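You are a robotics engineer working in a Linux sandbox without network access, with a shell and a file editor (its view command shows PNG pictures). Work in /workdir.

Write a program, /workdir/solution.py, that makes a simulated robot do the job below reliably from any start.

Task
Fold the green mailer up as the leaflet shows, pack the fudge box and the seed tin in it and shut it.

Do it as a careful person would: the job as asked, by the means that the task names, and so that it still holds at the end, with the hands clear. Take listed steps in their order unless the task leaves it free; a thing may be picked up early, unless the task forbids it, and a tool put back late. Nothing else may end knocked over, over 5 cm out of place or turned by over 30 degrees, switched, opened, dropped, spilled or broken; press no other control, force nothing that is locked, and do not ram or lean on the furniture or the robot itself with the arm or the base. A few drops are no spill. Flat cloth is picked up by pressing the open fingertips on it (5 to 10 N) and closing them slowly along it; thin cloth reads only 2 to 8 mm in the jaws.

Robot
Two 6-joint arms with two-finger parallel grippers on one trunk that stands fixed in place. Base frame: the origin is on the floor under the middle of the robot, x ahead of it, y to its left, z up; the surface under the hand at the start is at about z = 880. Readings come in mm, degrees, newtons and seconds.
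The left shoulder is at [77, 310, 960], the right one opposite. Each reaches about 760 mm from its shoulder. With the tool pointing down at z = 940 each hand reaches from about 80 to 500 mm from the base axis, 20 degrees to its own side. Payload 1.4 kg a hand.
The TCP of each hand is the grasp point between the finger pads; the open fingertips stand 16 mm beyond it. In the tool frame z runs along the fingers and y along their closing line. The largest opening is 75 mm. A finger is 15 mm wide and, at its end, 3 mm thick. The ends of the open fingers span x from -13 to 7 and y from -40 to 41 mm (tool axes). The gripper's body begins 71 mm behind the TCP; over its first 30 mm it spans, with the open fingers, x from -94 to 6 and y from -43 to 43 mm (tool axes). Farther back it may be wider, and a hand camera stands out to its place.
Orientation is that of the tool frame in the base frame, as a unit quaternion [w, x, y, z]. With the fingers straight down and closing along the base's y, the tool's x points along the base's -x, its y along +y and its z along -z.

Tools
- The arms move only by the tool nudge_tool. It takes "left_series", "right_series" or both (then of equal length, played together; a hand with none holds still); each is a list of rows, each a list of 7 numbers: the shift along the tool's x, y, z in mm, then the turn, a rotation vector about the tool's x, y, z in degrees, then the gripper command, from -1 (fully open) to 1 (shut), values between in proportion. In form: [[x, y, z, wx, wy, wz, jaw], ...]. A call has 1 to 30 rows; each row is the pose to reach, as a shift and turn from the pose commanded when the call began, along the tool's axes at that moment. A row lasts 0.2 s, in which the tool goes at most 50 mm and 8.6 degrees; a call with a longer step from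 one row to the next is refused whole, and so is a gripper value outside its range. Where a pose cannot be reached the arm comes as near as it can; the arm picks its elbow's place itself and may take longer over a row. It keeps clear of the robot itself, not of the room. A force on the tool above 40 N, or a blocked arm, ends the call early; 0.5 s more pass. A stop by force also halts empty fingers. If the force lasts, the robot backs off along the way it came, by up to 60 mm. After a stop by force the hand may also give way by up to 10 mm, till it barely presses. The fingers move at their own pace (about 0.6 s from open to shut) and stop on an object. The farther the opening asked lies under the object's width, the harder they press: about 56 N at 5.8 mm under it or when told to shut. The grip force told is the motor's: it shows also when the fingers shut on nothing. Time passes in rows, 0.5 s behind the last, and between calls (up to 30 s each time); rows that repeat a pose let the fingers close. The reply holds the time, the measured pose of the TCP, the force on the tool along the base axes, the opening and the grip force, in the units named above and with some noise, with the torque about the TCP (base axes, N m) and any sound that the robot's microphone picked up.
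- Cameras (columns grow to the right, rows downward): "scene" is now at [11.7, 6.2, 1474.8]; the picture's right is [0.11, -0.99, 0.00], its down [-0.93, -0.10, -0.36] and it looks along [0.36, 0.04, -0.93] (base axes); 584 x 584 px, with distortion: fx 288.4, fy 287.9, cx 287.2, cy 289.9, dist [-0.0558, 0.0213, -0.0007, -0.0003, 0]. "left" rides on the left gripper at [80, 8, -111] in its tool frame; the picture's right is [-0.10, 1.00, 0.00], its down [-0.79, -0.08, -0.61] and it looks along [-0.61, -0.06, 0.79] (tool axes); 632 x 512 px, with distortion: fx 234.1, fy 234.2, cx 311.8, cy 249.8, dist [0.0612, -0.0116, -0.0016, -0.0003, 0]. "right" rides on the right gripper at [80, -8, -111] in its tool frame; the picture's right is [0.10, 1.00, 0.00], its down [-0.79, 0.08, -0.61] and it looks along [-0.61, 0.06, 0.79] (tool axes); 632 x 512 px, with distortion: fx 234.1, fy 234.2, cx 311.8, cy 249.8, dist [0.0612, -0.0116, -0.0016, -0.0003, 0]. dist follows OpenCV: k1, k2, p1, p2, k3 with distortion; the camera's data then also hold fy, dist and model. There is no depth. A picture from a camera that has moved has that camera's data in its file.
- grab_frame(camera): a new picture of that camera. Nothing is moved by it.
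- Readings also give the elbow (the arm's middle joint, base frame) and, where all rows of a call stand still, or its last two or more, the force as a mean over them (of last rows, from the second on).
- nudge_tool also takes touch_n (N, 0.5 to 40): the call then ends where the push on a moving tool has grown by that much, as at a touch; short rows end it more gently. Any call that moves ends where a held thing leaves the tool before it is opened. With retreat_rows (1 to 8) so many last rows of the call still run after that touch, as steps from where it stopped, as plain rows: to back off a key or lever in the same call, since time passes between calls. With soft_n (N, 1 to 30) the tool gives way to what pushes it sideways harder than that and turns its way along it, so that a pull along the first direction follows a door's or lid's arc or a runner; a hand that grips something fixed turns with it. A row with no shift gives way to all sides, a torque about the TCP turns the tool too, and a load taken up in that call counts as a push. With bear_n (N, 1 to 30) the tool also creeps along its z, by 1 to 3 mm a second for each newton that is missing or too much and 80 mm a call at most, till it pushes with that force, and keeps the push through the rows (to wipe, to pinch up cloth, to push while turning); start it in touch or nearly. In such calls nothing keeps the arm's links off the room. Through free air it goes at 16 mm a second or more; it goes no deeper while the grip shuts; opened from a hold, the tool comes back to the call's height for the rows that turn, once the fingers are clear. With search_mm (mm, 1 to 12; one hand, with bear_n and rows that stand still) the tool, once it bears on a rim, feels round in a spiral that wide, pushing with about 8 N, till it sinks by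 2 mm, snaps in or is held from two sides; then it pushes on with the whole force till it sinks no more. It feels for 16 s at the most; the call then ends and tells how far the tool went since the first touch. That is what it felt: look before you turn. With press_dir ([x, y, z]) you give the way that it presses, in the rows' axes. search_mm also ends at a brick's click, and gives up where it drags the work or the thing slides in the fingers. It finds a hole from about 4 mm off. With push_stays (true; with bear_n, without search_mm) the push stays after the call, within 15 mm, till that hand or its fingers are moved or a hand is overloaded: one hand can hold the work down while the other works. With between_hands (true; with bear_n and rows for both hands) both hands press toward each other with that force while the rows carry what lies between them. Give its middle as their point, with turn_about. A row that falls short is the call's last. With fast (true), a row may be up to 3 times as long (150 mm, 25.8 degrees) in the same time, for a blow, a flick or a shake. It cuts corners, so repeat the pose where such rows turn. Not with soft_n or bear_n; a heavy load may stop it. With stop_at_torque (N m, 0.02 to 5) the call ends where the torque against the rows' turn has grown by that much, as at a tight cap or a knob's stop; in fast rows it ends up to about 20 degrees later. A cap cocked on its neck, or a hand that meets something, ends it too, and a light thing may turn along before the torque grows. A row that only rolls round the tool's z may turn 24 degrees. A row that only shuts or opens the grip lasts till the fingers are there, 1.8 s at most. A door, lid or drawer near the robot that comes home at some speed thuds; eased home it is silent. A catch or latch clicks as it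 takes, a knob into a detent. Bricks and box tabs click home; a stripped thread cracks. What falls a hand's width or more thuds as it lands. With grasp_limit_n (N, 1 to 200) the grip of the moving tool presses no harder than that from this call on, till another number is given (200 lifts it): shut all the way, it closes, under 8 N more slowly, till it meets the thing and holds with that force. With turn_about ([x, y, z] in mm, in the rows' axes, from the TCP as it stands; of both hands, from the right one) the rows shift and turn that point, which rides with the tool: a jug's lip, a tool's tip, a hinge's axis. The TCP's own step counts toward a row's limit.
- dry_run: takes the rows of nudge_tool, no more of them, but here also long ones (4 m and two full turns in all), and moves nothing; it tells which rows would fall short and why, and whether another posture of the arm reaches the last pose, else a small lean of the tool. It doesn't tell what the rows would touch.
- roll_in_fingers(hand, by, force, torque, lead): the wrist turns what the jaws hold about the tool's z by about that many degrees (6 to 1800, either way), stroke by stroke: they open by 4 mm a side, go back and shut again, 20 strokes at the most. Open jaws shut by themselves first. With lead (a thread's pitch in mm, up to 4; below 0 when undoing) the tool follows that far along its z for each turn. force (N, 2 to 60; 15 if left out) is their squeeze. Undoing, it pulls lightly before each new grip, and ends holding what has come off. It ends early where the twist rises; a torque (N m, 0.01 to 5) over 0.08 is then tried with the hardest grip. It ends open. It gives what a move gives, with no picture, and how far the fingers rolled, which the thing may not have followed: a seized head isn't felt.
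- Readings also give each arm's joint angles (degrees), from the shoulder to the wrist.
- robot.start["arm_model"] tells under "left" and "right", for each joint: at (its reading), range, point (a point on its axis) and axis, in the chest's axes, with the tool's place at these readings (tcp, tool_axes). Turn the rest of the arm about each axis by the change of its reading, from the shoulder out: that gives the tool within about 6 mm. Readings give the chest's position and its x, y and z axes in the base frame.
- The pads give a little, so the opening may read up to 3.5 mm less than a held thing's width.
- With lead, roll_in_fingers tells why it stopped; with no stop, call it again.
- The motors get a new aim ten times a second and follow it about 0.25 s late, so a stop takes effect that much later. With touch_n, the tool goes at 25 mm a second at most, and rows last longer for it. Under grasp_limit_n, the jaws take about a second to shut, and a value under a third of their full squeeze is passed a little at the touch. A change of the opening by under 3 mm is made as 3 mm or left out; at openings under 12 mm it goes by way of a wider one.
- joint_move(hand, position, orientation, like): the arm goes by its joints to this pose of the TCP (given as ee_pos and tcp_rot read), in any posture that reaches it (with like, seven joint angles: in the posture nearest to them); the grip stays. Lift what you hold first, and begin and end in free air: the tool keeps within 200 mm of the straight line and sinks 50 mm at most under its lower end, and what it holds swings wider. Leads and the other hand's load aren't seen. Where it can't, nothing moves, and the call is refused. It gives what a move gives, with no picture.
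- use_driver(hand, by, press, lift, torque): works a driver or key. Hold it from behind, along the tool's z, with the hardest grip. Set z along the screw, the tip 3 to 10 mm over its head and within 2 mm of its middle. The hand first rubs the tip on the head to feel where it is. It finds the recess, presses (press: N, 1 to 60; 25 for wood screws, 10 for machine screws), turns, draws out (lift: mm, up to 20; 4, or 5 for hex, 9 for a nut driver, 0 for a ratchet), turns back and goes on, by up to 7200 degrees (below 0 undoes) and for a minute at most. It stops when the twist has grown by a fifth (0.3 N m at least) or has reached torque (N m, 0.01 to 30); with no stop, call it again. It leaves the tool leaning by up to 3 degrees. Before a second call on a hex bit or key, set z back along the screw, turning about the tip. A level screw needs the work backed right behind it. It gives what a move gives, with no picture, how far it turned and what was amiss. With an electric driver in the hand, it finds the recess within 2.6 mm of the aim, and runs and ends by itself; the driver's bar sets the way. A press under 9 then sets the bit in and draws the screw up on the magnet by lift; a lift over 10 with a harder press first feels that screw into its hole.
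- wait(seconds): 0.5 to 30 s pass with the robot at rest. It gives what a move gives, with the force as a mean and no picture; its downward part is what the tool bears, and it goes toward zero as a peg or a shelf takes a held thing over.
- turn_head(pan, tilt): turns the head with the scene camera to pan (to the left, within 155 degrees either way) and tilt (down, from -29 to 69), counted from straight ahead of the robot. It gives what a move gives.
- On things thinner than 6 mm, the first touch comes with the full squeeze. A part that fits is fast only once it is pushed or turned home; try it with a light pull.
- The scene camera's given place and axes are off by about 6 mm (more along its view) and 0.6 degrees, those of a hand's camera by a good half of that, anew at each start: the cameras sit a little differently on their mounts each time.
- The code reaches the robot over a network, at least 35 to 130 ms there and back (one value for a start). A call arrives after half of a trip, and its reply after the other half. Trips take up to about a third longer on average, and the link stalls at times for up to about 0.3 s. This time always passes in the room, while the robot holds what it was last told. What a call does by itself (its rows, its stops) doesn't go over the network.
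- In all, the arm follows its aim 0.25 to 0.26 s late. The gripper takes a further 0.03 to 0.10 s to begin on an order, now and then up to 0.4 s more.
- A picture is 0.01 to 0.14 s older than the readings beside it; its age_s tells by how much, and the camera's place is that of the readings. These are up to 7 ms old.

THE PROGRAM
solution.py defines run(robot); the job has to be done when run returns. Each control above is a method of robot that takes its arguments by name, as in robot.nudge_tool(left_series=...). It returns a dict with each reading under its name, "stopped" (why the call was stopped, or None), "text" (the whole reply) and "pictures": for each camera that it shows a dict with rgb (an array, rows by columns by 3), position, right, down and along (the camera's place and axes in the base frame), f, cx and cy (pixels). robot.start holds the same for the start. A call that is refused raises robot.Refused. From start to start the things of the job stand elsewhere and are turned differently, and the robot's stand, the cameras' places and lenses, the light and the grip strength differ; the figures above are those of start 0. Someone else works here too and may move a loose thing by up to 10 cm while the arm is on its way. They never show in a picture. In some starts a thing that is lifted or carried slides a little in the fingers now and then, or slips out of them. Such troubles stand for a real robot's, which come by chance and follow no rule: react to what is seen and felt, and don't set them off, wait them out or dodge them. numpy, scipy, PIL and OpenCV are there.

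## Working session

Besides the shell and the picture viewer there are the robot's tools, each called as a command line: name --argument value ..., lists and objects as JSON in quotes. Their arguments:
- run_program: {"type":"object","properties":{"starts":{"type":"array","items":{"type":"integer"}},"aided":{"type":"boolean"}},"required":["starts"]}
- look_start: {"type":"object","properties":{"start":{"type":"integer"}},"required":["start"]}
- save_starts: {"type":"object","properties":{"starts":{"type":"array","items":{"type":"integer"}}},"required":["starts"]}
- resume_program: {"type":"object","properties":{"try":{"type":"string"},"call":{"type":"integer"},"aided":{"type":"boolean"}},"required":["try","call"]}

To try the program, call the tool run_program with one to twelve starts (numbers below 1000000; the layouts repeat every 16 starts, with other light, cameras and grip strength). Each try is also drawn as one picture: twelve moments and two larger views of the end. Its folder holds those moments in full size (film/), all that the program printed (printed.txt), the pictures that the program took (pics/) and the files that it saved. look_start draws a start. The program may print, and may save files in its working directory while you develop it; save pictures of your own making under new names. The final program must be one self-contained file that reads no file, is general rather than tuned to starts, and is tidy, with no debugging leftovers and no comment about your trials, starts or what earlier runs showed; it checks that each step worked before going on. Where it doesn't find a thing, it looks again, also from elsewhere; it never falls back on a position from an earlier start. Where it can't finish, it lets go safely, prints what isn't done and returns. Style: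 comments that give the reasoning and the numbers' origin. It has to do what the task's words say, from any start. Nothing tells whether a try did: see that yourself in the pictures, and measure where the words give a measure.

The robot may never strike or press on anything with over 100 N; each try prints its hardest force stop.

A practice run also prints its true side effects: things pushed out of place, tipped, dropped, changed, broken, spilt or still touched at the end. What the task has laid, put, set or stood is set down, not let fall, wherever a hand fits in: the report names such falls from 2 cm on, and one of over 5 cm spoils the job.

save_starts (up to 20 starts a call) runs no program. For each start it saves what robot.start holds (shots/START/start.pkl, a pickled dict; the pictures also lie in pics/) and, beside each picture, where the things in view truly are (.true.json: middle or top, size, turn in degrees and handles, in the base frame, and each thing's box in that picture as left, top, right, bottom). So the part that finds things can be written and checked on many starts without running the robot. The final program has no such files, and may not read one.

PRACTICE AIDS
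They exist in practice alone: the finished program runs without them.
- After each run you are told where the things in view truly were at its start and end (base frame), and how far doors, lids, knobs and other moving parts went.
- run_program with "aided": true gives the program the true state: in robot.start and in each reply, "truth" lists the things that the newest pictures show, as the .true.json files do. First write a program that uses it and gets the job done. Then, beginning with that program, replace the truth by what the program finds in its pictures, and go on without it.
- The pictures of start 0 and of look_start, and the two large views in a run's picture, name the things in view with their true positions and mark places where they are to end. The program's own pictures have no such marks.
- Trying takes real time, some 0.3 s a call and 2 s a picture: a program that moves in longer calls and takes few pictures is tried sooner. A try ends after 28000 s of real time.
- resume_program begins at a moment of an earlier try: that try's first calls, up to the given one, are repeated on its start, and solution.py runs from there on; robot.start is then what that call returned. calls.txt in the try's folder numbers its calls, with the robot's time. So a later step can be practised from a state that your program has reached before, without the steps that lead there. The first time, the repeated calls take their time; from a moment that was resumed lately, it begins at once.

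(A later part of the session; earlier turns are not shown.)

```bash
cd /workdir; python3 -c "
import json,pickle,numpy as np,collections
P=collections.defaultdict(list)
for s in range(16):
    T={}
    for c in ['scene','left','right']:
        for t in json.load(open(f'shots/{s}/pics/000_{c}.true.json'))['things']: T[t['name']]=t
    m=T['green mailer']; c=np.array(m['centre']); a=np.radians(m['yaw'])
    u=np.array([np.cos(a),np.sin(a),0]); v=np.array([-np.sin(a),np.cos(a),0]); R=np.array([u,v,[0,0,1]])
    for n,t in T.items():
        if n.startswith('green mailer '):
            row=list(R@(np.array(t.get('centre',t.get('top')))-c))
            if 'pivot' in t: row+=list(R@(np.array(t['pivot'])-c))+list(R@np.array(t['axis']))+t['shut_open']
            if 'handles' in t: 
                for h in t['handles']: row+=list(R@(np.array(h)-c))
            P[n].append(row)
np.set_printoptions(precision=1,suppress=True,linewidth=200)
for n in sorted(P): print(n,len(P[n]),np.mean(P[n],0))
"
python3 -c "
from PIL import Image
im=Image.open('shots/0/pics/000_scene.png').crop((215,35,385,180)).resize((1360,1160),Image.LANCZOS); im.save('v/a.png')
"
```

```text
green mailer back wall 13 [-0.2 99.2  0.  -0.2 66.5  0.   1.   0.   0.  90.   0. ]
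green mailer front wall 14 [ -0.  -98.7   0.   -0.  -66.4   0.   -1.   -0.    0.   90.    0. ]
green mailer inside 16 [-0.1  4.1  2. ]
green mailer left back ear 14 [-135.1   97.6    0.  -105.1   99.7    0.    -0.     1.     0.    90.     0.  -159.5   93.8    0. ]
green mailer left front ear 14 [-134.8  -97.9    0.  -104.8  -99.9    0.    -0.     1.     0.    90.     0.  -159.4  -93.8    0. ]
green mailer left inner wall 9 [-212.2    0.2    0.  -180.1    0.2    0.     0.     1.     0.    90.     0.  -236.5    0.4    0. ]
green mailer left lid wing 6 [-121.7  197.7    0.   -97.   195.1    0.    -0.     1.     0.    90.     0.  -145.2  212.2    0. ]
green mailer left outer wall 16 [-141.1   -0.2    0.  -108.6   -0.1    0.    -0.     1.     0.    90.     0. ]
green mailer left wall top 14 [-176.9   -0.     0.  -173.6   -0.     0.    -0.     1.     0.    90.     0. ]
green mailer lid 7 [ -0.1 196.5   0.   -0.2 131.6   0.    1.    0.    0.   90.    0. ]
green mailer right back ear 10 [134.5  98.2   0.  104.5 100.1   0.    0.   -1.    0.   90.    0.  159.1  94.2   0. ]
green mailer right front ear 10 [134.8 -97.4   0.  104.9 -99.6   0.    0.   -1.    0.   90.    0.  159.2 -93.5   0. ]
green mailer right inner wall 6 [211.9   0.6   0.  180.1   0.6   0.    0.   -1.    0.   90.    0.  236.2   0.5   0. ]
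green mailer right lid wing 1 [122.8 196.8   0.   97.7 194.6   0.   -0.   -1.    0.   90.    0.  146.3 211.    0. ]
green mailer right outer wall 10 [141.    0.4   0.  108.3   0.3   0.    0.   -1.    0.   90.    0. ]
green mailer right wall top 8 [176.6   0.2   0.  173.2   0.3   0.    0.   -1.    0.   90.    0. ]
green mailer tuck flap 1 [  1.7 290.3   0.    1.7 261.2   0.    1.   -0.    0.   90.    0.    1.9 311.4   0. ]
```

View /workdir/v/a.png

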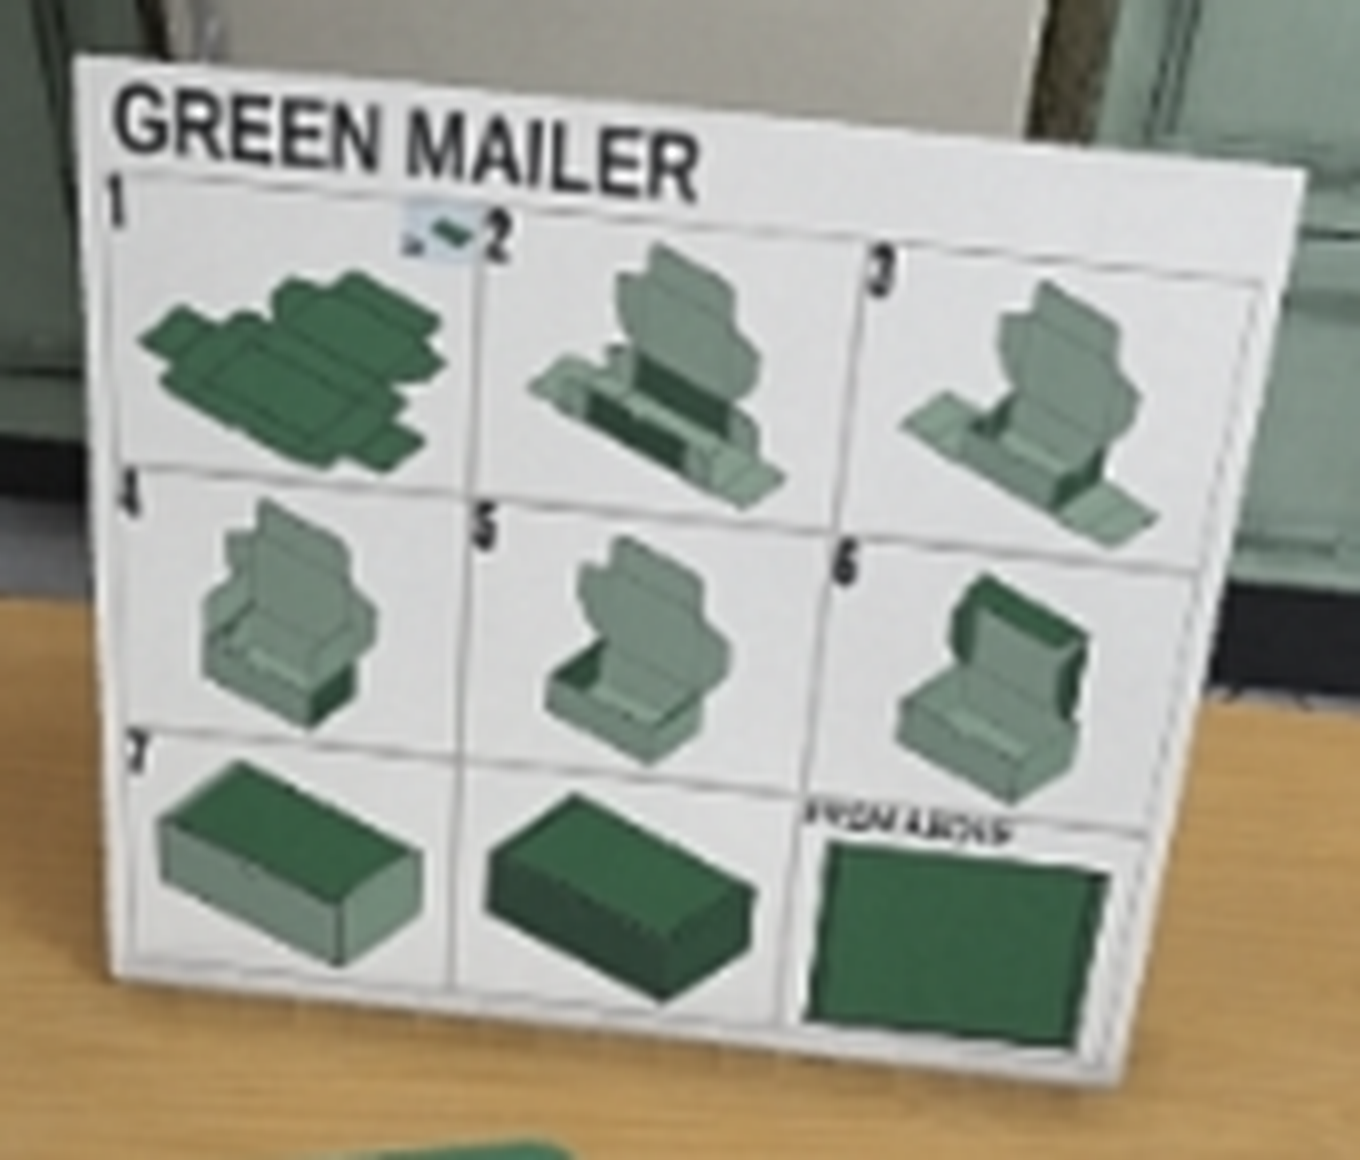

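```bash
cd /workdir; pip list 2>/dev/null | head -50; which gcc g++ cc; python3 -V; python3 -c "
import pickle,numpy as np
np.set_printoptions(precision=3,suppress=True,linewidth=200)
def rot(a,t):
    a=np.array(a,float); 
    if np.linalg.norm(a)<1e-6: return np.eye(3)
    a/=np.linalg.norm(a); K=np.array([[0,-a[2],a[1]],[a[2],0,-a[0]],[-a[1],a[0],0]]); return np.eye(3)+np.sin(t)*K+(1-np.cos(t))*K@K
for s in [0,1,9]:
  d=pickle.load(open(f'shots/{s}/start.pkl','rb'))
  for h in ['left','right']:
    m=d['arm_model'][h]
    q=[0,0,0,90,0,90,0]
    R=np.eye(3);p=np.zeros(3); out=[]
    for i in range(7):
        out.append((R@np.array(m['point'][i])+p,R@np.array(m['axis'][i])))
        Ri=rot(m['axis'][i],np.radians(q[i]-m['at'][i])); pi=np.array(m['point'][i])-Ri@np.array(m['point'][i])
        p=R@pi+p;R=R@Ri
    print(s,h)
    for o in out: print('  ',*o)
    print('  tcp',R@np.array(m['tcp'])+p, (R@np.array(m['tool_axes']).T).T.ravel())
"

```

```text
Python 3.13.15
0 left
   [ 60.  300.  -40.9] [ 0.  0. -1.]
   [ 80.008 299.989   0.   ] [0. 1. 0.]
   [ 80.008 299.989   0.   ] [0. 0. 0.]
   [ 79.981 299.943 263.992] [0. 1. 0.]
   [325.005 299.924 323.982] [ 0.  1. -0.]
   [399.029 299.958 363.456] [ 0. -0.  1.]
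   [434.306 299.971 323.92 ] [-1. -0.  0.]
  tcp [565.239 299.968 279.911] [-0. -0. -1. -0.  1. -0.  1.  0. -0.]
0 right
   [  60.  -300.   -40.9] [0. 0. 1.]
   [  79.98  -299.934    0.   ] [-0.  1.  0.]
   [  79.98  -299.934    0.   ] [0. 0. 0.]
   [  80.01  -299.964  264.052] [-0.  1.  0.]
   [ 324.995 -300.027  323.968] [-0.  1.  0.]
   [ 398.934 -300.016  363.513] [ 0.  0. -1.]
   [ 434.297 -299.925  323.989] [1. 0. 0.]
  tcp [ 565.303 -300.016  279.995] [ 0. -0. -1. -0.  1. -0.  1.  0.  0.]
1 left
   [ 60.  300.  -40.9] [ 0.  0. -1.]
   [ 79.948 300.002   0.   ] [-0.  1.  0.]
   [ 79.948 300.002   0.   ] [0. 0. 0.]
   [ 79.932 299.988 263.963] [-0.  1. -0.]
   [324.97  300.021 323.982] [-0.  1. -0.]
   [398.96  300.022 363.487] [-0.  0.  1.]
   [434.271 299.982 324.   ] [-1.  0.  0.]
  tcp [565.184 299.984 280.033] [-0. -0. -1.  0.  1. -0.  1. -0. -0.]
1 right
   [  60.  -300.   -40.9] [0. 0. 1.]
   [  80.034 -299.935    0.   ] [-0.  1.  0.]
   [  80.034 -299.935    0.   ] [0. 0. 0.]
   [  79.993 -299.984  264.004] [-0.  1.  0.]
   [ 325.028 -299.927  323.951] [-0.  1.  0.]
   [ 398.969 -299.976  363.464] [-0. -0. -1.]
   [ 434.329 -299.955  323.911] [ 1. -0. -0.]
  tcp [ 565.273 -299.972  279.934] [-0. -0. -1.  0.  1. -0.  1. -0. -0.]
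9 left
   [ 60.  300.  -40.9] [ 0.  0. -1.]
   [ 79.97 300.     0.  ] [0. 1. 0.]
   [ 79.97 300.     0.  ] [0. 0. 0.]
   [ 79.959 299.971 264.04 ] [ 0.  1. -0.]
   [325.023 299.917 323.973] [ 0.  1. -0.]
   [398.955 300.013 363.494] [ 0. -0.  1.]
   [434.325 299.938 323.959] [-1.  0.  0.]
  tcp [565.266 299.992 279.974] [-0.  0. -1.  0.  1.  0.  1. -0. -0.]
9 right
   [  60.  -300.   -40.9] [0. 0. 1.]
   [  80.041 -300.017    0.   ] [0. 1. 0.]
   [  80.041 -300.017    0.   ] [0. 0. 0.]
   [  80.019 -299.936  264.033] [0. 1. 0.]
   [ 324.96  -299.966  323.978] [0. 1. 0.]
   [ 399.015 -300.026  363.526] [-0.  0. -1.]
   [ 434.261 -300.046  324.014] [ 1. -0. -0.]
  tcp [ 565.257 -300.067  279.993] [-0.  0. -1.  0.  1.  0.  1. -0. -0.]which: no gcc in (/usr/local/sbin:/usr/local/bin:/usr/sbin:/usr/bin:/sbin:/bin)
which: no g++ in (/usr/local/sbin:/usr/local/bin:/usr/sbin:/usr/bin:/sbin:/bin)
which: no cc in (/usr/local/sbin:/usr/local/bin:/usr/sbin:/usr/bin:/sbin:/bin)
```

```bash
mkdir -p /workdir/dev; cd /workdir/dev; cat > kin.py <<'EOF'
import numpy as np
from scipy.spatial.transform import Rotation as Rot

def unit(v):
    v = np.asarray(v, float)
    return v / np.linalg.norm(v)

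def rotv(axis, deg):
    return Rot.from_rotvec(unit(axis) * np.radians(deg)).as_matrix()

def pose(R, p):
    T = np.eye(4); T[:3, :3] = R; T[:3, 3] = p
    return T

def inv(T):
    return pose(T[:3, :3].T, -T[:3, :3].T @ T[:3, 3])

def quat2R(q):
    return Rot.from_quat([q[1], q[2], q[3], q[0]]).as_matrix()

def R2quat(R):
    q = Rot.from_matrix(R).as_quat()
    return [float(q[3]), float(q[0]), float(q[1]), float(q[2])]

def rvec(R):
    return np.degrees(Rot.from_matrix(R).as_rotvec())

SIDE = {'left': 1, 'right': -1}
LO = np.array([-148, -88, 2, -88, 2, -118.]); HI = np.array([173, 118, 175, 88, 178, 118.])

def fk(hand, q, links=False):
    s = SIDE[hand]
    pts = np.array([[60, 300*s, 919.1], [80, 300*s, 960], [80, 300*s, 1224], [325, 300*s, 1284], [399, 300*s, 1284], [434.3, 300*s, 1284]])
    axs = np.array([[0, 0, -s], [0, 1, 0], [0, 1, 0], [0, 1, 0], [0, 0, s], [-s, 0, 0]], float)
    q0 = [0, 0, 90, 0, 90, 0]
    T = np.eye(4); P = []; A = []
    for p, a, v, v0 in zip(pts, axs, q, q0):
        P.append(T[:3, :3] @ p + T[:3, 3]); A.append(T[:3, :3] @ a)
        R = rotv(a, v - v0)
        T = T @ pose(R, p - R @ p)
    T = T @ pose(np.array([[0, 0, 1], [0, 1, 0], [-1, 0, 0.]]), [565.3, 300*s, 1240])
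    return (T, np.array(P), np.array(A)) if links else T

def ik(hand, T):
    """joint angles (6) and the margin to the nearest limit in degrees (negative: out of reach)"""
    s = SIDE[hand]
    x, z, p = T[:3, 0], T[:3, 2], T[:3, 3]
    w = p - 44 * x - 166.3 * z - [60, 300 * s, 960]
    az = np.arctan2(w[1], w[0])
    e = np.array([np.cos(az), np.sin(az), 0]); n = np.array([-e[1], e[0], 0]); k = np.array([0, 0, 1.])
    pitch = np.arctan2(-z[2], z @ e)
    yaw = np.arcsin(np.clip(z @ n, -1, 1))
    r = np.hypot(w[0], w[1]) - 20 - 74 * np.cos(pitch); h = w[2] + 74 * np.sin(pitch)
    L1, L2 = 264., np.hypot(245, 60); D = np.hypot(r, h)
    c = (D * D - L1 * L1 - L2 * L2) / (2 * L1 * L2)
    bend = np.arccos(np.clip(c, -1, 1))
    q2 = np.arctan2(r, h) - np.arctan2(L2 * np.sin(bend), L1 + L2 * np.cos(bend))
    q3 = bend + np.arctan2(60, 245)
    q4 = pitch - (q2 + q3 - np.pi / 2)
    d = e * np.cos(pitch) - k * np.sin(pitch)
    x0 = np.cross(n, d); y0 = np.cross(z, x0)
    roll = np.arctan2(x @ y0, x @ x0)
    q = np.degrees([-s * az, q2, q3, q4, np.pi / 2 + s * yaw, -s * roll])
    q[3] = (q[3] + 180) % 360 - 180
    m = min((q - LO).min(), (HI - q).min(), (L1 + L2 - D) / 1.5)
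    return q, m
EOF
python3 -c "
from kin import *
import pickle
np.set_printoptions(precision=2,suppress=True,linewidth=200)
for s in [0,1,9,13]:
  d=pickle.load(open(f'../shots/{s}/start.pkl','rb'))
  for h in SIDE:
    q=np.delete(d[h+'_joint angles'],2); T=fk(h,q); print(T[:3,3],d[h+'_ee_pos'],rvec(T[:3,:3].T@quat2R(d[h+'_tcp_rot'])), ik(h,T)[0]-q)
q=np.array([20,30,70,-30,50,40.]); print(ik('left',fk('left',q)),ik('right',fk('right',q)))
"
cat > probe1.py <<'EOF'

def run(robot):
    np.set_printoptions(precision=1, suppress=True, linewidth=200)
    st = robot.start
    print([k for k in dir(robot) if not k.startswith('_')])
    import time, os
    print(os.getcwd(), os.listdir('.'))
    def show(r):
        print(r['text']); print([k for k in r], list(r.get('pictures', {}))); print('-----')
    down = np.diag([-1., 1, -1])
    r = robot.joint_move(hand='left', position=[400, 150, 900], orientation=R2quat(down)); show(r)
    r = robot.grab_frame(camera='left'); show(r)
    print(r.get('truth'))
    r = robot.nudge_tool(left_series=[[0,0,10*i,0,0,0,-1] for i in range(1,8)]); show(r)
    r = robot.wait(seconds=1); show(r)
    r = robot.dry_run(left_series=[[0,0,10,0,0,0,-1],[-500,0,10,0,0,0,-1]]); show(r)
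    r = robot.joint_move(hand='left', position=[600, 130, 850], orientation=R2quat(rotv([0,1,0],-45)@down)); show(r)
    r = robot.grab_frame(camera='left')
    r = robot.joint_move(hand='left', position=[330, 250, 830], orientation=R2quat(rotv([0,1,0],20)@down)); show(r)
    r = robot.grab_frame(camera='left')
    r = robot.joint_move(hand='left', position=[330, 450, 900], orientation=R2quat(down)); show(r)
    r = robot.joint_move(hand='right', position=[350, -30, 830], orientation=R2quat(down)); show(r)
    r = robot.grab_frame(camera='right')
    r = robot.grab_frame(camera='left')
    r = robot.nudge_tool(right_series=[[0,0,0,0,0,0,1]]*4); show(r)
    r = robot.grab_frame(camera='right')
    r = robot.nudge_tool(right_series=[[0,0,4*i,0,0,0,1] for i in range(1,26)], touch_n=6); show(r)
    r = robot.wait(seconds=1); show(r)
    r = robot.grab_frame(camera='right')
    r = robot.nudge_tool(right_series=[[0,0,0,0,0,0,1]]*3); show(r)
    for k in range(4):
        r = robot.nudge_tool(right_series=[[0,0,3,0,0,0,1]]*3); show(r)
    r = robot.nudge_tool(right_series=[[0,0,-30,0,0,0,1]]*3); show(r)
EOF
cat kin.py probe1.py > ../solution.py
```

```text
[ 273.24  443.76 1016.26] [273.0, 443.7, 1016.4] [-0.01 -0.02 -0.14] [-0.  0. -0.  0.  0. -0.]
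[ 246.32 -478.25  989.16] [246.7, -478.3, 989.3] [-0.06 -0.03 -0.06] [-0. -0. -0.  0.  0.  0.]
[ 296.87  155.   1001.57] [297.1, 155.1, 1001.8] [-0.01 -0.    0.04] [-0. -0.  0. -0.  0. -0.]
[ 267.92 -459.17  953.24] [267.6, -459.2, 953.1] [ 0.07  0.1  -0.07] [-0. -0.  0.  0.  0. -0.]
[320.71 470.13 952.94] [320.8, 470.3, 952.8] [-0.02  0.03 -0.04] [ 0. -0.  0.  0.  0. -0.]
[ 314.29 -347.36  972.7 ] [314.4, -347.2, 973.0] [-0.02  0.    0.04] [ 0.  0. -0.  0.  0.  0.]
[356.25 169.97 953.96] [356.2, 170.1, 954.0] [-0.04  0.06  0.03] [ 0. -0.  0. -0.  0.  0.]
[322.07 -86.73 954.48] [321.6, -86.9, 954.3] [ 0.04  0.08 -0.13] [-0.  0. -0.  0.  0.  0.]
(array([ 20.,  30.,  70., -30.,  50.,  40.]), np.float64(40.60021658669416)) (array([ 20.,  30.,  70., -30.,  50.,  40.]), np.float64(40.60021658669416))
```

run_program --starts '[0]' --aided true

```text
start 0: the program ran to its end; ended at 26 s after 24 calls; force stops 0; side effects: none; picture: runs/002_start0/film.png
truly, at the start (base frame, mm): green mailer middle [352.0, 92.0, 741.0], turned -76.0 degrees; fudge box middle [465.0, -228.0, 759.0], turned 94.0 degrees; green mailer inside top [356.0, 93.0, 743.0], turned -76.0 degrees; seed tin middle [565.0, -226.0, 758.0], turned 87.0 degrees; coffee bean beaker middle [390.0, -600.0, 920.0], turned 90.0 degrees; sponge middle [535.0, -505.0, 896.0]; green mailer left inner wall middle [299.0, 298.0, 741.0], turned to 0.0 degrees (shut 90.0, open 0.0); green mailer left wall top middle [308.0, 263.0, 741.0], turned to 0.0 degrees (shut 90.0, open 0.0); green mailer left outer wall middle [317.0, 229.0, 741.0], turned to 0.0 degrees (shut 90.0, open 0.0); green mailer left back ear middle [413.0, 247.0, 741.0], turned to 0.0 degrees (shut 90.0, open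 0.0); green mailer left front ear middle [224.0, 198.0, 741.0], turned to -0.0 degrees (shut 90.0, open 0.0); green mailer left lid wing middle [513.0, 259.0, 741.0], turned to 0.0 degrees (shut 90.0, open 0.0); gift board middle [515.0, -227.0, 744.0], turned 91.0 degrees
truly, at the end (base frame, mm): green mailer middle [352.0, 92.0, 742.0], turned -76.0 degrees; fudge box middle [465.0, -228.0, 759.0], turned 94.0 degrees; green mailer inside top [356.0, 93.0, 743.0], turned -76.0 degrees; seed tin middle [565.0, -226.0, 758.0], turned 87.0 degrees; green mailer right outer wall middle [388.0, -44.0, 741.0], turned to -0.0 degrees (shut 90.0, open 0.0); green mailer right front ear middle [291.0, -63.0, 742.0], turned to 0.0 degrees (shut 90.0, open 0.0); green mailer right wall top middle [397.0, -79.0, 741.0], turned to 0.0 degrees (shut 90.0, open 0.0); green mailer right inner wall middle [405.0, -113.0, 742.0], turned to 0.0 degrees (shut 90.0, open 0.0); green mailer front wall middle [257.0, 67.0, 742.0], turned to 0.0 degrees (shut 90.0, open 0.0); green mailer right back ear middle [481.0, -14.0, 742.0], turned to 0.0 degrees (shut 90.0, open 0.0); green mailer back wall middle [448.0, 117.0, 742.0], turned to -0.0 degrees (shut 90.0, open 0.0); green mailer left inner wall middle [299.0, 298.0, 741.0], turned to -0.0 degrees (shut 90.0, open 0.0); green mailer right lid wing middle [574.0, 24.0, 742.0], turned to 0.0 degrees (shut 90.0, open 0.0); green mailer left wall top middle [308.0, 263.0, 742.0], turned to -0.0 degrees (shut 90.0, open 0.0); gift board middle [515.0, -227.0, 744.0], turned 91.0 degrees; green mailer left front ear middle [224.0, 198.0, 742.0], turned to -0.0 degrees (shut 90.0, open 0.0)
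truly, parts that move: green mailer left inner wall turns from 90 (shut) to 0 (open) degrees: 0 at the start, 0 to 0 on the way, -0 at the end; green mailer left wall top turns from 90 (shut) to 0 (open) degrees: 0 at the start, 0 to 0 on the way, -0 at the end; green mailer left outer wall turns from 90 (shut) to 0 (open) degrees: 0 at the start, 0 to 0 on the way, 0 at the end; green mailer left back ear turns from 90 (shut) to 0 (open) degrees: 0 at the start, 0 to 0 on the way, 0 at the end; green mailer left front ear turns from 90 (shut) to 0 (open) degrees: -0 at the start, -0 to -0 on the way, -0 at the end; green mailer left lid wing turns from 90 (shut) to 0 (open) degrees: 0 at the start, 0 to 0 on the way, 0 at the end; green mailer back wall turns from 90 (shut) to 0 (open) degrees: -0 at the start, -0 to -0 on the way, -0 at the end; green mailer lid turns from 90 (shut) to 0 (open) degrees: 0 at the start, 0 to 0 on the way, -0 at the end
rce: [0.09, 0.36, 0.05]
left_ft_torque: [0.03, 0.0, 0.03]
left_width: 75.0
left_finger_force: 0.0
left_joint angles: [-25.7, 19.1, 0.0, 100.8, 60.2, 90.0, -25.3]
left_elbow: [156.1, 346.0, 1209.8]
right_ee_pos: [348.0, -29.2, 758.1]
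right_tcp_rot: [-0.007, -0.001, 1.0, 0.004]
right_force: [-1.3, -2.0, 17.5]
right_mean force: [-0.79, -2.55, 17.93]
right_ft_torque: [0.03, -0.1, -0.04]
right_width: 0.0
right_finger_force: 43.0
right_joint angles: [38.9, 48.6, 0.0, 88.0, 43.8, 89.1, 38.7]
right_elbow: [230.0, -162.8, 1135.1]
right joints allow a turn about the tool's z of: [80.0, -160.0]
chest position: [-0.3, 0.1, 959.9]
chest axes: [[1.0, 0.0, 0.0002], [0.0, 1.0, 0.0], [-0.0002, 0.0, 1.0]]
head pan, tilt: [6.2, 68.8]
['stopped', 'text', 't', 'left_ee_pos', 'left_tcp_rot', 'left_force', 'left_mean force', 'left_ft_torque', 'left_width', 'left_finger_force', 'left_joint angles', 'left_elbow', 'right_ee_pos', 'right_tcp_rot', 'right_force', 'right_mean force', 'right_ft_torque', 'right_width', 'right_finger_force', 'right_joint angles', 'right_elbow', "right joints allow a turn about the tool's z of", 'chest position', 'chest axes', 'head pan, tilt', 'truth', 'pictures'] []
-----
t: 25.8
left_ee_pos: [330.3, 450.8, 899.3]
left_tcp_rot: [0.0, -0.004, 1.0, 0.0]
left_force: [0.3, 0.4, 0.5]
left_mean force: [0.41, -0.18, 0.02]
left_ft_torque: [0.04, 0.04, -0.01]
left_width: 75.0
left_finger_force: 0.0
left_joint angles: [-25.7, 19.1, 0.0, 100.8, 60.2, 90.0, -25.3]
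left_elbow: [156.1, 346.0, 1209.8]
right_ee_pos: [347.9, -30.0, 776.6]
right_tcp_rot: [-0.005, -0.003, 1.0, 0.003]
right_force: [1.2, 0.3, -1.7]
right_mean force: [1.11, 0.35, -1.96]
right_ft_torque: [0.05, 0.04, 0.03]
right_width: 0.0
right_finger_force: 43.2
right_joint angles: [38.9, 46.2, 0.0, 87.6, 46.4, 89.5, 38.7]
right_elbow: [223.9, -167.8, 1142.9]
right joints allow a turn about the tool's z of: [80.0, -160.0]
chest position: [-0.1, 0.1, 959.9]
chest axes: [[1.0, 0.0, 0.0], [0.0, 1.0, 0.0], [0.0, 0.0, 1.0]]
head pan, tilt: [6.2, 68.8]
['stopped', 'text', 't', 'left_ee_pos', 'left_tcp_rot', 'left_force', 'left_mean force', 'left_ft_torque', 'left_width', 'left_finger_force', 'left_joint angles', 'left_elbow', 'right_ee_pos', 'right_tcp_rot', 'right_force', 'right_mean force', 'right_ft_torque', 'right_width', 'right_finger_force', 'right_joint angles', 'right_elbow', "right joints allow a turn about the tool's z of", 'chest position', 'chest axes', 'head pan, tilt', 'truth', 'pictures'] []
-----
```

```bash
cd /workdir/runs/002_start0; ls . pics film; cat calls.txt; head -c 3000 printed.txt; grep -E "^(t:|stop|right_ee|right_mean|right_force|left_ee|[A-Z])" printed.txt | tail -90
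```

```text
.:
calls.txt
film
film.png
pics
printed.txt
solution.py

film:
00_0s.png
01_0s.png
02_5s.png
03_5s.png
04_10s.png
05_10s.png
06_17s.png
07_17s.png
08_22s.png
09_22s.png
10_26s.png
11_26s.png

pics:
000_left.json
000_left.png
000_right.json
000_right.png
000_scene.json
000_scene.png
002_left.json
002_left.png
008_left.json
008_left.png
010_left.json
010_left.png
014_right.json
014_right.png
015_left.json
015_left.png
017_right.json
017_right.png
021_right.json
021_right.png
1 1.4 s joint_move
2 1.4 s grab_frame
3 3.4 s nudge_tool
4 5.0 s wait
5 5.1 s dry_run
6 6.1 s joint_move
7 6.2 s grab_frame
8 7.3 s joint_move
9 7.4 s grab_frame
10 8.6 s joint_move
11 10.2 s joint_move
12 10.3 s grab_frame
13 10.4 s grab_frame
14 12.2 s nudge_tool
15 12.3 s grab_frame
16 16.9 s nudge_tool
17 18.5 s wait
18 18.6 s grab_frame
19 19.8 s nudge_tool
20 21.0 s nudge_tool
21 22.2 s nudge_tool
22 23.4 s nudge_tool
23 24.6 s nudge_tool
24 25.8 s nudge_tool
['Refused', 'start']
/workdir/runs/002_start0 ['.link', 'solution.py', 'printed.txt', 'pics']
t: 1.4
left_ee_pos: [400.4, 149.8, 900.9]
left_tcp_rot: [0.002, 0.002, 1.0, -0.003]
left_force: [-5.4, 2.6, -0.2]
left_ft_torque: [-0.05, 0.0, -0.06]
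left_width: 75.0
left_finger_force: 0.0
left_joint angles: [21.3, 32.7, 0.0, 80.3, 66.7, 89.8, 21.1]
left_elbow: [211.9, 241.0, 1181.9]
right_ee_pos: [246.4, -478.5, 989.3]
right_tcp_rot: [-0.001, 0.004, 1.0, -0.004]
right_force: [-0.3, 0.3, -0.4]
right_ft_torque: [-0.01, -0.03, -0.02]
right_width: 75.0
right_finger_force: 0.1
right_joint angles: [-37.5, 4.0, 0.0, 98.4, 77.4, 90.5, -37.1]
right_elbow: [91.2, -323.0, 1223.1]
chest position: [-0.1, 0.1, 959.9]
chest axes: [[1.0, -0.0001, 0.0], [0.0001, 1.0, 0.0], [0.0, 0.0, 1.0]]
head pan, tilt: [6.2, 68.8]
['stopped', 'text', 't', 'left_ee_pos', 'left_tcp_rot', 'left_force', 'left_ft_torque', 'left_width', 'left_finger_force', 'left_joint angles', 'left_elbow', 'right_ee_pos', 'right_tcp_rot', 'right_force', 'right_ft_torque', 'right_width', 'right_finger_force', 'right_joint angles', 'right_elbow', 'chest position', 'chest axes', 'head pan, tilt', 'truth', 'pictures'] []
-----
taken
['stopped', 'text', 'taken', 'truth', 'pictures'] ['left']
-----
[{'name': 'green mailer', 'centre': [352.0, 92.0, 741.0], 'size': [216.0, 133.0, 3.0], 'yaw': -76.0, 'tilt': 0, 'foot_top_z': [740.0, 743.0]}, {'name': 'fudge box', 'centre': [465.0, -228.0, 759.0], 'size': [105.0, 50.0, 20.0], 'yaw': 94.0, 'tilt': 0, 'foot_top_z': [749.0, 769.0]}, {'name': 'green mailer inside', 'top': [356.0, 93.0, 743.0], 'size': [172.0, 106.0], 'yaw': -76.0}, {'name': 'seed tin', 'centre': [565.0, -226.0, 758.0], 'size': [80.0, 52.0, 19.0], 'yaw': 87.0, 'tilt': 0, 'foot_top_z': [749.0, 768.0]}, {'name': 'green mailer back wall', 'centre': [448.0, 117.0, 741.0], 'moves': 'turns', 'axis': [0.25, -0.97, 0.0], 'pivot': [417.0, 109.0, 741.0], 'now': -0.0, 'shut_open': [90.0, 0.0]}, {'name': 'green mailer left back ear', 'centre': [413.0, 247.0, 741.0], 'handles':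 [[403.0, 270.0, 741.0]], 'moves': 'turns', 'axis': [0.97, 0.25, 0.0], 'pivot': [423.0, 219.0, 741.0], 'now': 0.0, 'shut_open': [90.0, 0.0]}, {'name': 'green mailer left outer wall', 'centre': [317.0, 229.0, 741.0], 'moves': 'turns', 'axis': [0.97, 0.25, 0.0], 'pivot': [325.0, 197.0, 741.0], 'now': 0.0, 'shut_open': [90.0, 0.0]}, {'name': 'coffee bean beaker', 'centre': [390.0, -600.0, 920.0], 'size': [72.0, 72.0, 80.0], 'yaw': 90.0, 'tilt': 0, 'foot_top_z': [880.0, 960.0]}, {'name': 'green mailer lid', 'centre': [542.0, 141.0, 741.0], 'moves': 'turns', 'axis': [0.25, -0.97, 0.0], 'pivot': [480.0, 125.0, 741.0], 'now': 0.0, 'shut_open': [90.0, 0.0]}, {'name': 'green mailer left wall top', 'centre': [308.0, 263.0, 741.0], 'moves': 'turns', 'axis': [0.97, 0.25, 0.0], 'pivot': [309.0, 260.0, 741.0], 'now': 0.0, 'shut_open': [90.0, 0.0]}, {'name': 'green mailer left lid wing', 'centre': [513.0, 259.0, 741.0], 'handles': [[521.0, 286.0, 741.0]], t: 1.4
left_ee_pos: [400.4, 149.8, 900.9]
right_ee_pos: [246.4, -478.5, 989.3]
right_force: [-0.3, 0.3, -0.4]
t: 3.4
left_ee_pos: [399.1, 149.4, 831.1]
right_ee_pos: [246.6, -478.3, 989.3]
right_force: [-0.7, 0.1, 0.1]
t: 5.0
left_ee_pos: [399.0, 149.5, 831.0]
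right_ee_pos: [246.6, -478.3, 989.3]
right_force: [0.7, 0.5, -0.4]
right_mean force: [0.13, -0.17, -0.12]
t: 6.1
left_ee_pos: [599.4, 129.3, 851.1]
right_ee_pos: [246.6, -478.4, 989.3]
right_force: [0.1, -0.5, -0.3]
t: 7.3
left_ee_pos: [329.4, 250.1, 829.6]
right_ee_pos: [246.7, -478.2, 989.3]
right_force: [0.0, -0.4, 0.1]
t: 8.6
left_ee_pos: [330.1, 449.8, 899.0]
right_ee_pos: [246.8, -478.2, 989.3]
right_force: [-0.3, -0.1, 0.7]
t: 10.2
left_ee_pos: [330.0, 450.7, 899.2]
right_ee_pos: [349.6, -30.0, 830.9]
right_force: [-4.5, -4.8, 0.7]
t: 12.2
left_ee_pos: [330.2, 450.6, 899.3]
right_ee_pos: [350.4, -29.7, 830.3]
right_force: [1.6, 1.7, 0.6]
right_mean force: [0.11, 0.14, 0.04]
t: 16.9
left_ee_pos: [330.3, 450.8, 899.3]
right_ee_pos: [349.3, -29.0, 760.3]
right_force: [-0.2, -0.3, 1.5]
stopped in row 20 (right hand): the force on the tool changed by as much as was asked; the commanded pose now lies on the row's line, as far along as the tool got
t: 18.5
left_ee_pos: [330.3, 450.8, 899.3]
right_ee_pos: [349.3, -29.0, 760.3]
right_force: [-0.4, 0.0, 1.4]
right_mean force: [-0.8, -0.37, 0.92]
t: 19.8
left_ee_pos: [330.3, 450.8, 899.3]
right_ee_pos: [349.3, -29.0, 760.3]
right_force: [0.7, 0.2, 0.9]
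right_mean force: [-0.22, -0.35, 1.13]
t: 21.0
left_ee_pos: [330.3, 450.8, 899.3]
right_ee_pos: [349.5, -29.5, 759.8]
right_force: [3.2, 1.6, 5.7]
right_mean force: [1.82, 1.51, 5.79]
t: 22.2
left_ee_pos: [330.3, 450.8, 899.3]
right_ee_pos: [348.7, -29.3, 759.3]
right_force: [-1.6, -2.5, 8.8]
right_mean force: [-1.62, -1.77, 10.18]
t: 23.4
left_ee_pos: [330.3, 450.8, 899.3]
right_ee_pos: [348.3, -29.4, 758.5]
right_force: [-1.4, -2.2, 13.4]
right_mean force: [-0.56, -1.63, 14.12]
t: 24.6
left_ee_pos: [330.3, 450.8, 899.3]
right_ee_pos: [348.0, -29.2, 758.1]
right_force: [-1.3, -2.0, 17.5]
right_mean force: [-0.79, -2.55, 17.93]
t: 25.8
left_ee_pos: [330.3, 450.8, 899.3]
right_ee_pos: [347.9, -30.0, 776.6]
right_force: [1.2, 0.3, -1.7]
right_mean force: [1.11, 0.35, -1.96]
```

View /workdir/runs/002_start0/film.png

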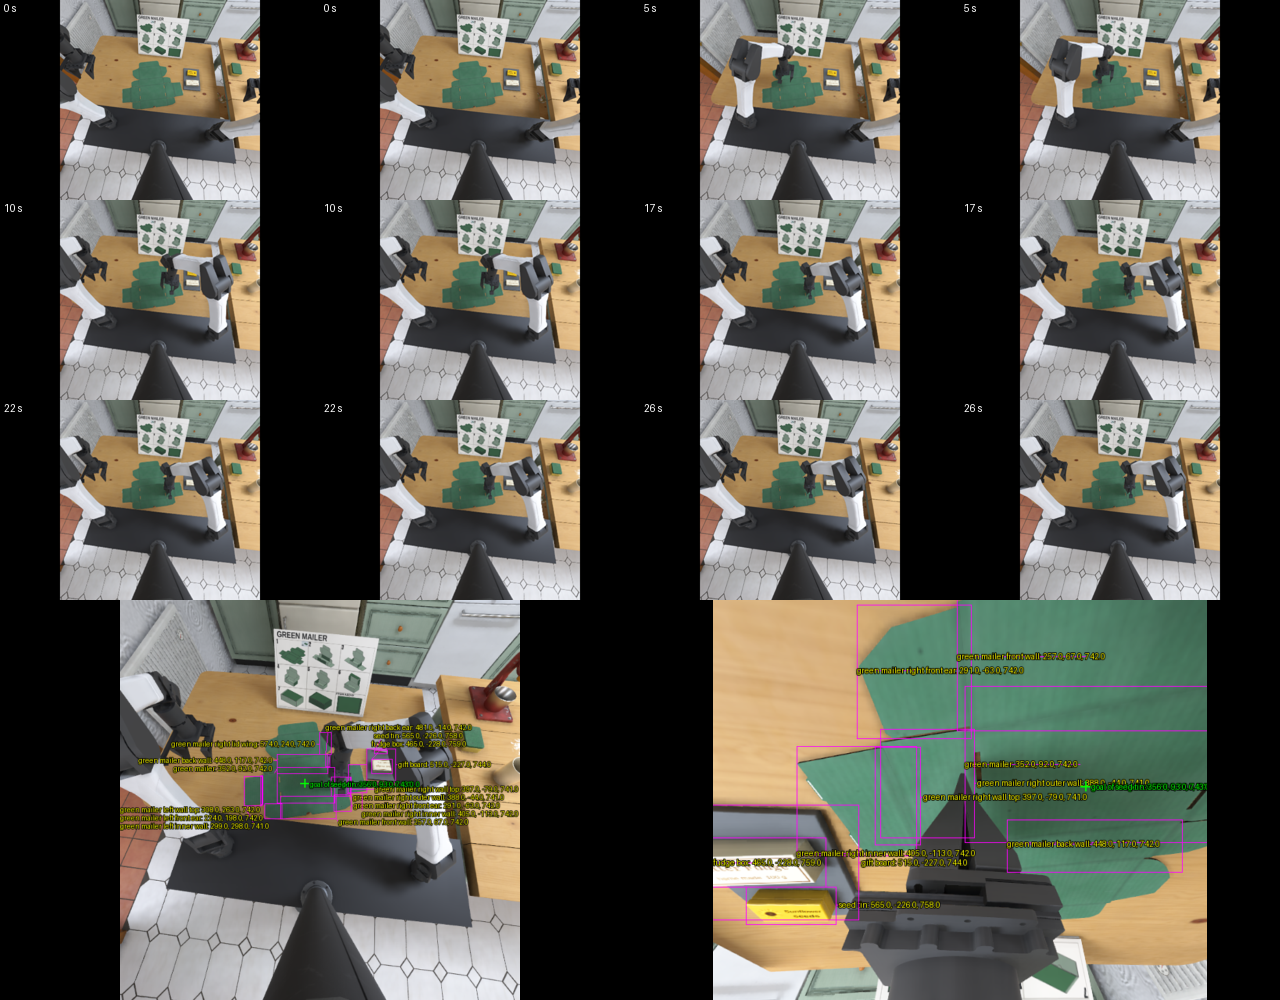

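```bash
cd /workdir/dev; cat > mont.py <<'EOF'
import sys
from PIL import Image, ImageDraw
out=sys.argv[1]; cols=int(sys.argv[2]); sc=float(sys.argv[3]); fs=sys.argv[4:]
ims=[Image.open(f).convert('RGB') for f in fs]
w=int(max(i.width for i in ims)*sc); h=int(max(i.height for i in ims)*sc)
rows=(len(ims)+cols-1)//cols
W=Image.new('RGB',(w*cols,h*rows))
for k,(im,f) in enumerate(zip(ims,fs)):
    im=im.resize((int(im.width*sc),int(im.height*sc)),Image.LANCZOS)
    ImageDraw.Draw(im).text((3,3),f.split('/')[-1],fill=(255,0,255))
    W.paste(im,(w*(k%cols),h*(k//cols)))
W.save(out)
EOF
cd ../runs/002_start0/pics; python3 ../../../dev/mont.py /workdir/v/a.png 3 1 002_left.png 008_left.png 010_left.png 014_right.png 015_left.png 021_right.png; grep -iE "row|short|reach" ../printed.txt | head
```

```text
left hand would fall short: row 2 (row 2: joint 4 at its end (1 is at the shoulder); short by 379.0 mm and 0.0 degrees; no clear posture reaches the last pose from here)
['stopped', 'text', 'left hand would fall short', 'truth', 'pictures'] []
stopped in row 20 (right hand): the force on the tool changed by as much as was asked; the commanded pose now lies on the row's line, as far along as the tool got
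['stopped', 'text', 't', 'left_ee_pos', 'left_tcp_rot', 'left_force', 'left_ft_torque', 'left_width', 'left_finger_force', 'left_joint angles', 'left_elbow', 'right_ee_pos', 'right_tcp_rot', 'right_force', 'right_ft_torque', 'right_width', 'right_finger_force', 'right_joint angles', 'right_elbow', "right joints allow a turn about the tool's z of", 'chest position', 'chest axes', 'head pan, tilt', 'stopped in row 20 (right hand)', 'truth', 'pictures'] []
```

View /workdir/v/a.png

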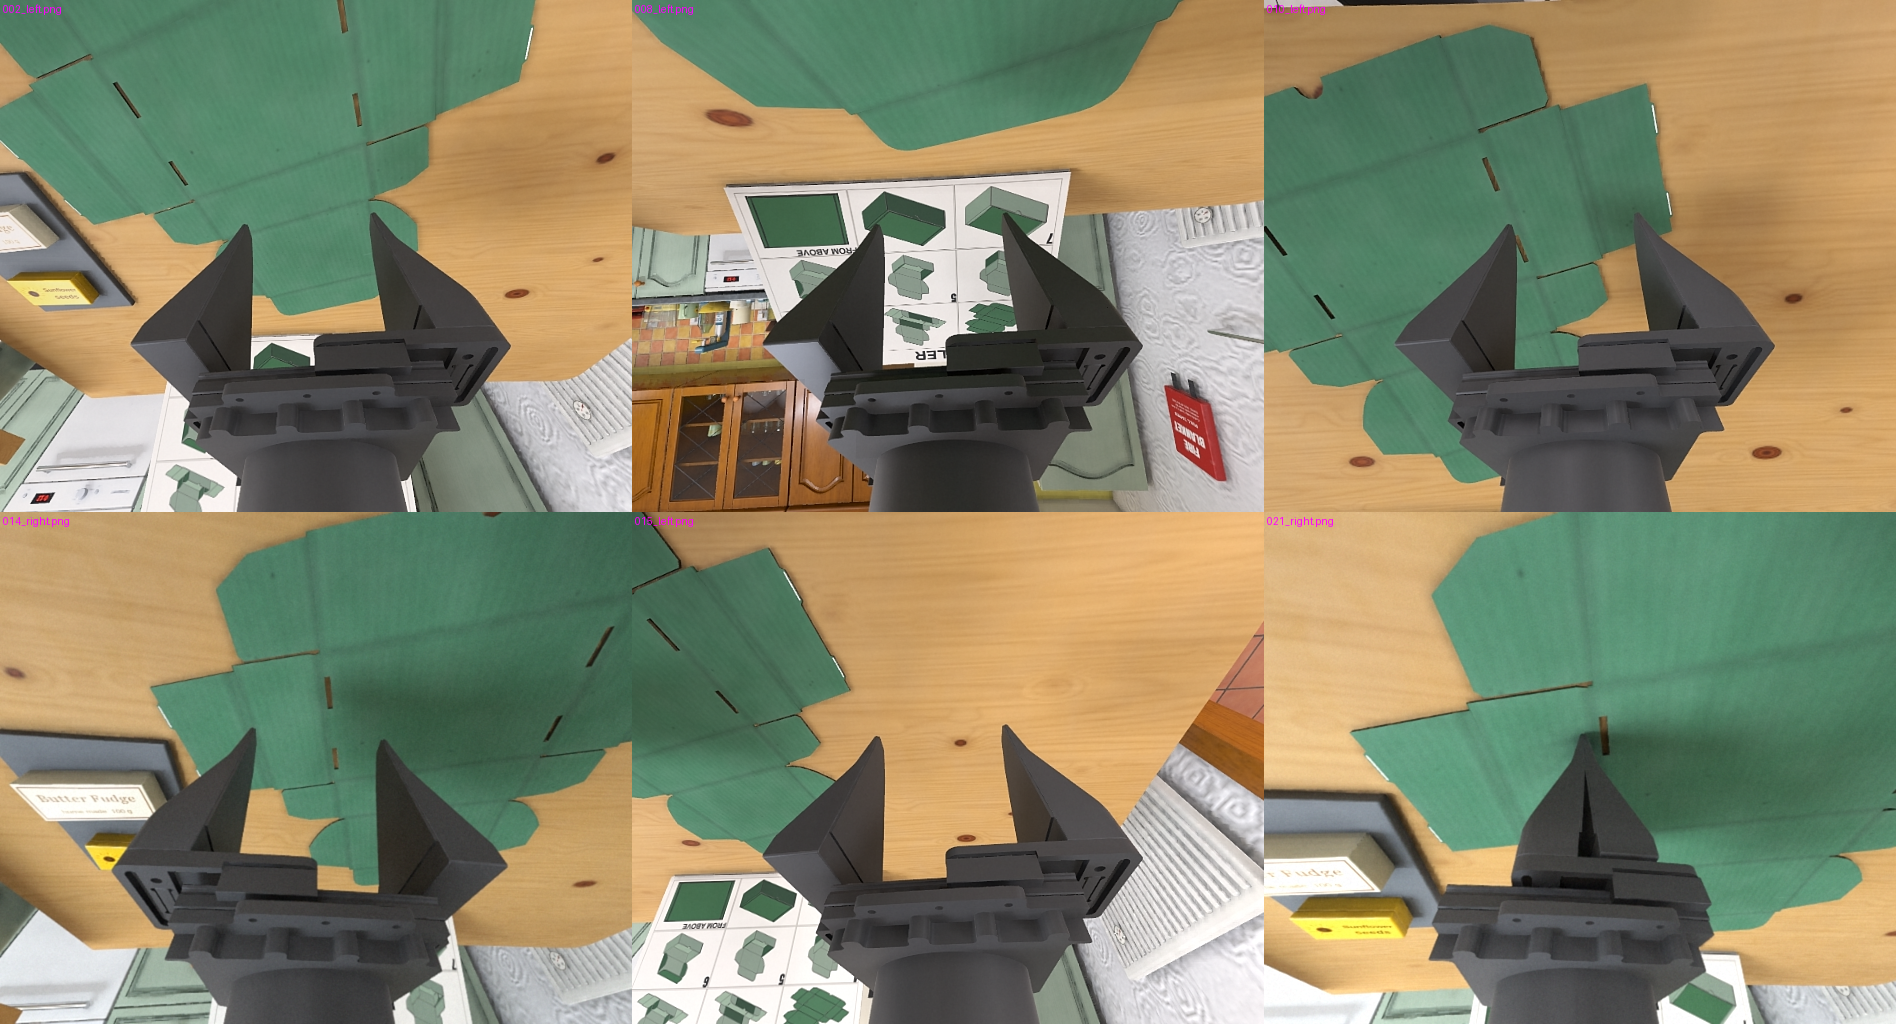

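```bash
cd /workdir/dev; cat > camlib.py <<'EOF'
import json, numpy as np, cv2
from PIL import Image
from kin import *
def load(path):
    d=json.load(open(path.replace('.png','.json')))
    d={k:(np.array(v) if isinstance(v,list) else v) for k,v in d.items()}
    d['rgb']=np.array(Image.open(path).convert('RGB'))
    return d
def camT(p):
    R=np.array([p['right'],p['down'],p['along']]).T
    U,_,V=np.linalg.svd(R)
    return pose(U@V,p['position'])
def proj(p,X,T=None):
    T=camT(p) if T is None else T
    c=(np.asarray(X,float)-T[:3,3])@T[:3,:3]
    z=np.maximum(c[...,2],1e-3)
    x=c[...,0]/z;y=c[...,1]/z
    k1,k2,p1,p2,k3=p['dist']; r2=np.minimum(x*x+y*y,4)
    g=1+r2*(k1+r2*(k2+r2*k3))
    xd=x*g+2*p1*x*y+p2*(r2+2*x*x); yd=y*g+p1*(r2+2*y*y)+2*p2*x*y
    return np.stack([p['f']*xd+p['cx'],p['fy']*yd+p['cy']],-1)
def rect(p,M,u0=-270,u1=270,v0=-160,v1=350,s=2,z=0,T=None):
    U,V=np.meshgrid(np.arange(u0,u1,1/s),np.arange(v1,v0,-1/s))
    X=np.stack([U,V,0*U+z],-1)@M[:3,:3].T+M[:3,3]
    px=proj(p,X,T).astype(np.float32)
    return cv2.remap(p['rgb'],px[...,0],px[...,1],cv2.INTER_CUBIC)
EOF
python3 -c "
from camlib import *
M=pose(rotv([0,0,1],-75.7),[352,92,743])
ims=[]
for f in ['../shots/0/pics/000_scene.png']+['../runs/002_start0/pics/'+x for x in ['002_left.png','008_left.png','010_left.png','014_right.png','015_left.png']]:
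    im=rect(load(f),M,s=1.2)
    for u in [-244,-108.5,108.5,244]: cv2.line(im,(int((u+270)*1.2),0),(int((u+270)*1.2),999),(255,0,0),1)
    for v in [-131,-66.5,66.5,261.5,320]: cv2.line(im,(0,int((350-v)*1.2)),(999,int((350-v)*1.2)),(255,0,0),1)
    ims.append(im)
Image.fromarray(np.vstack([np.hstack(ims[:3]),np.hstack(ims[3:])])).save('../v/a.png')
"
```

```text
(no output)
```

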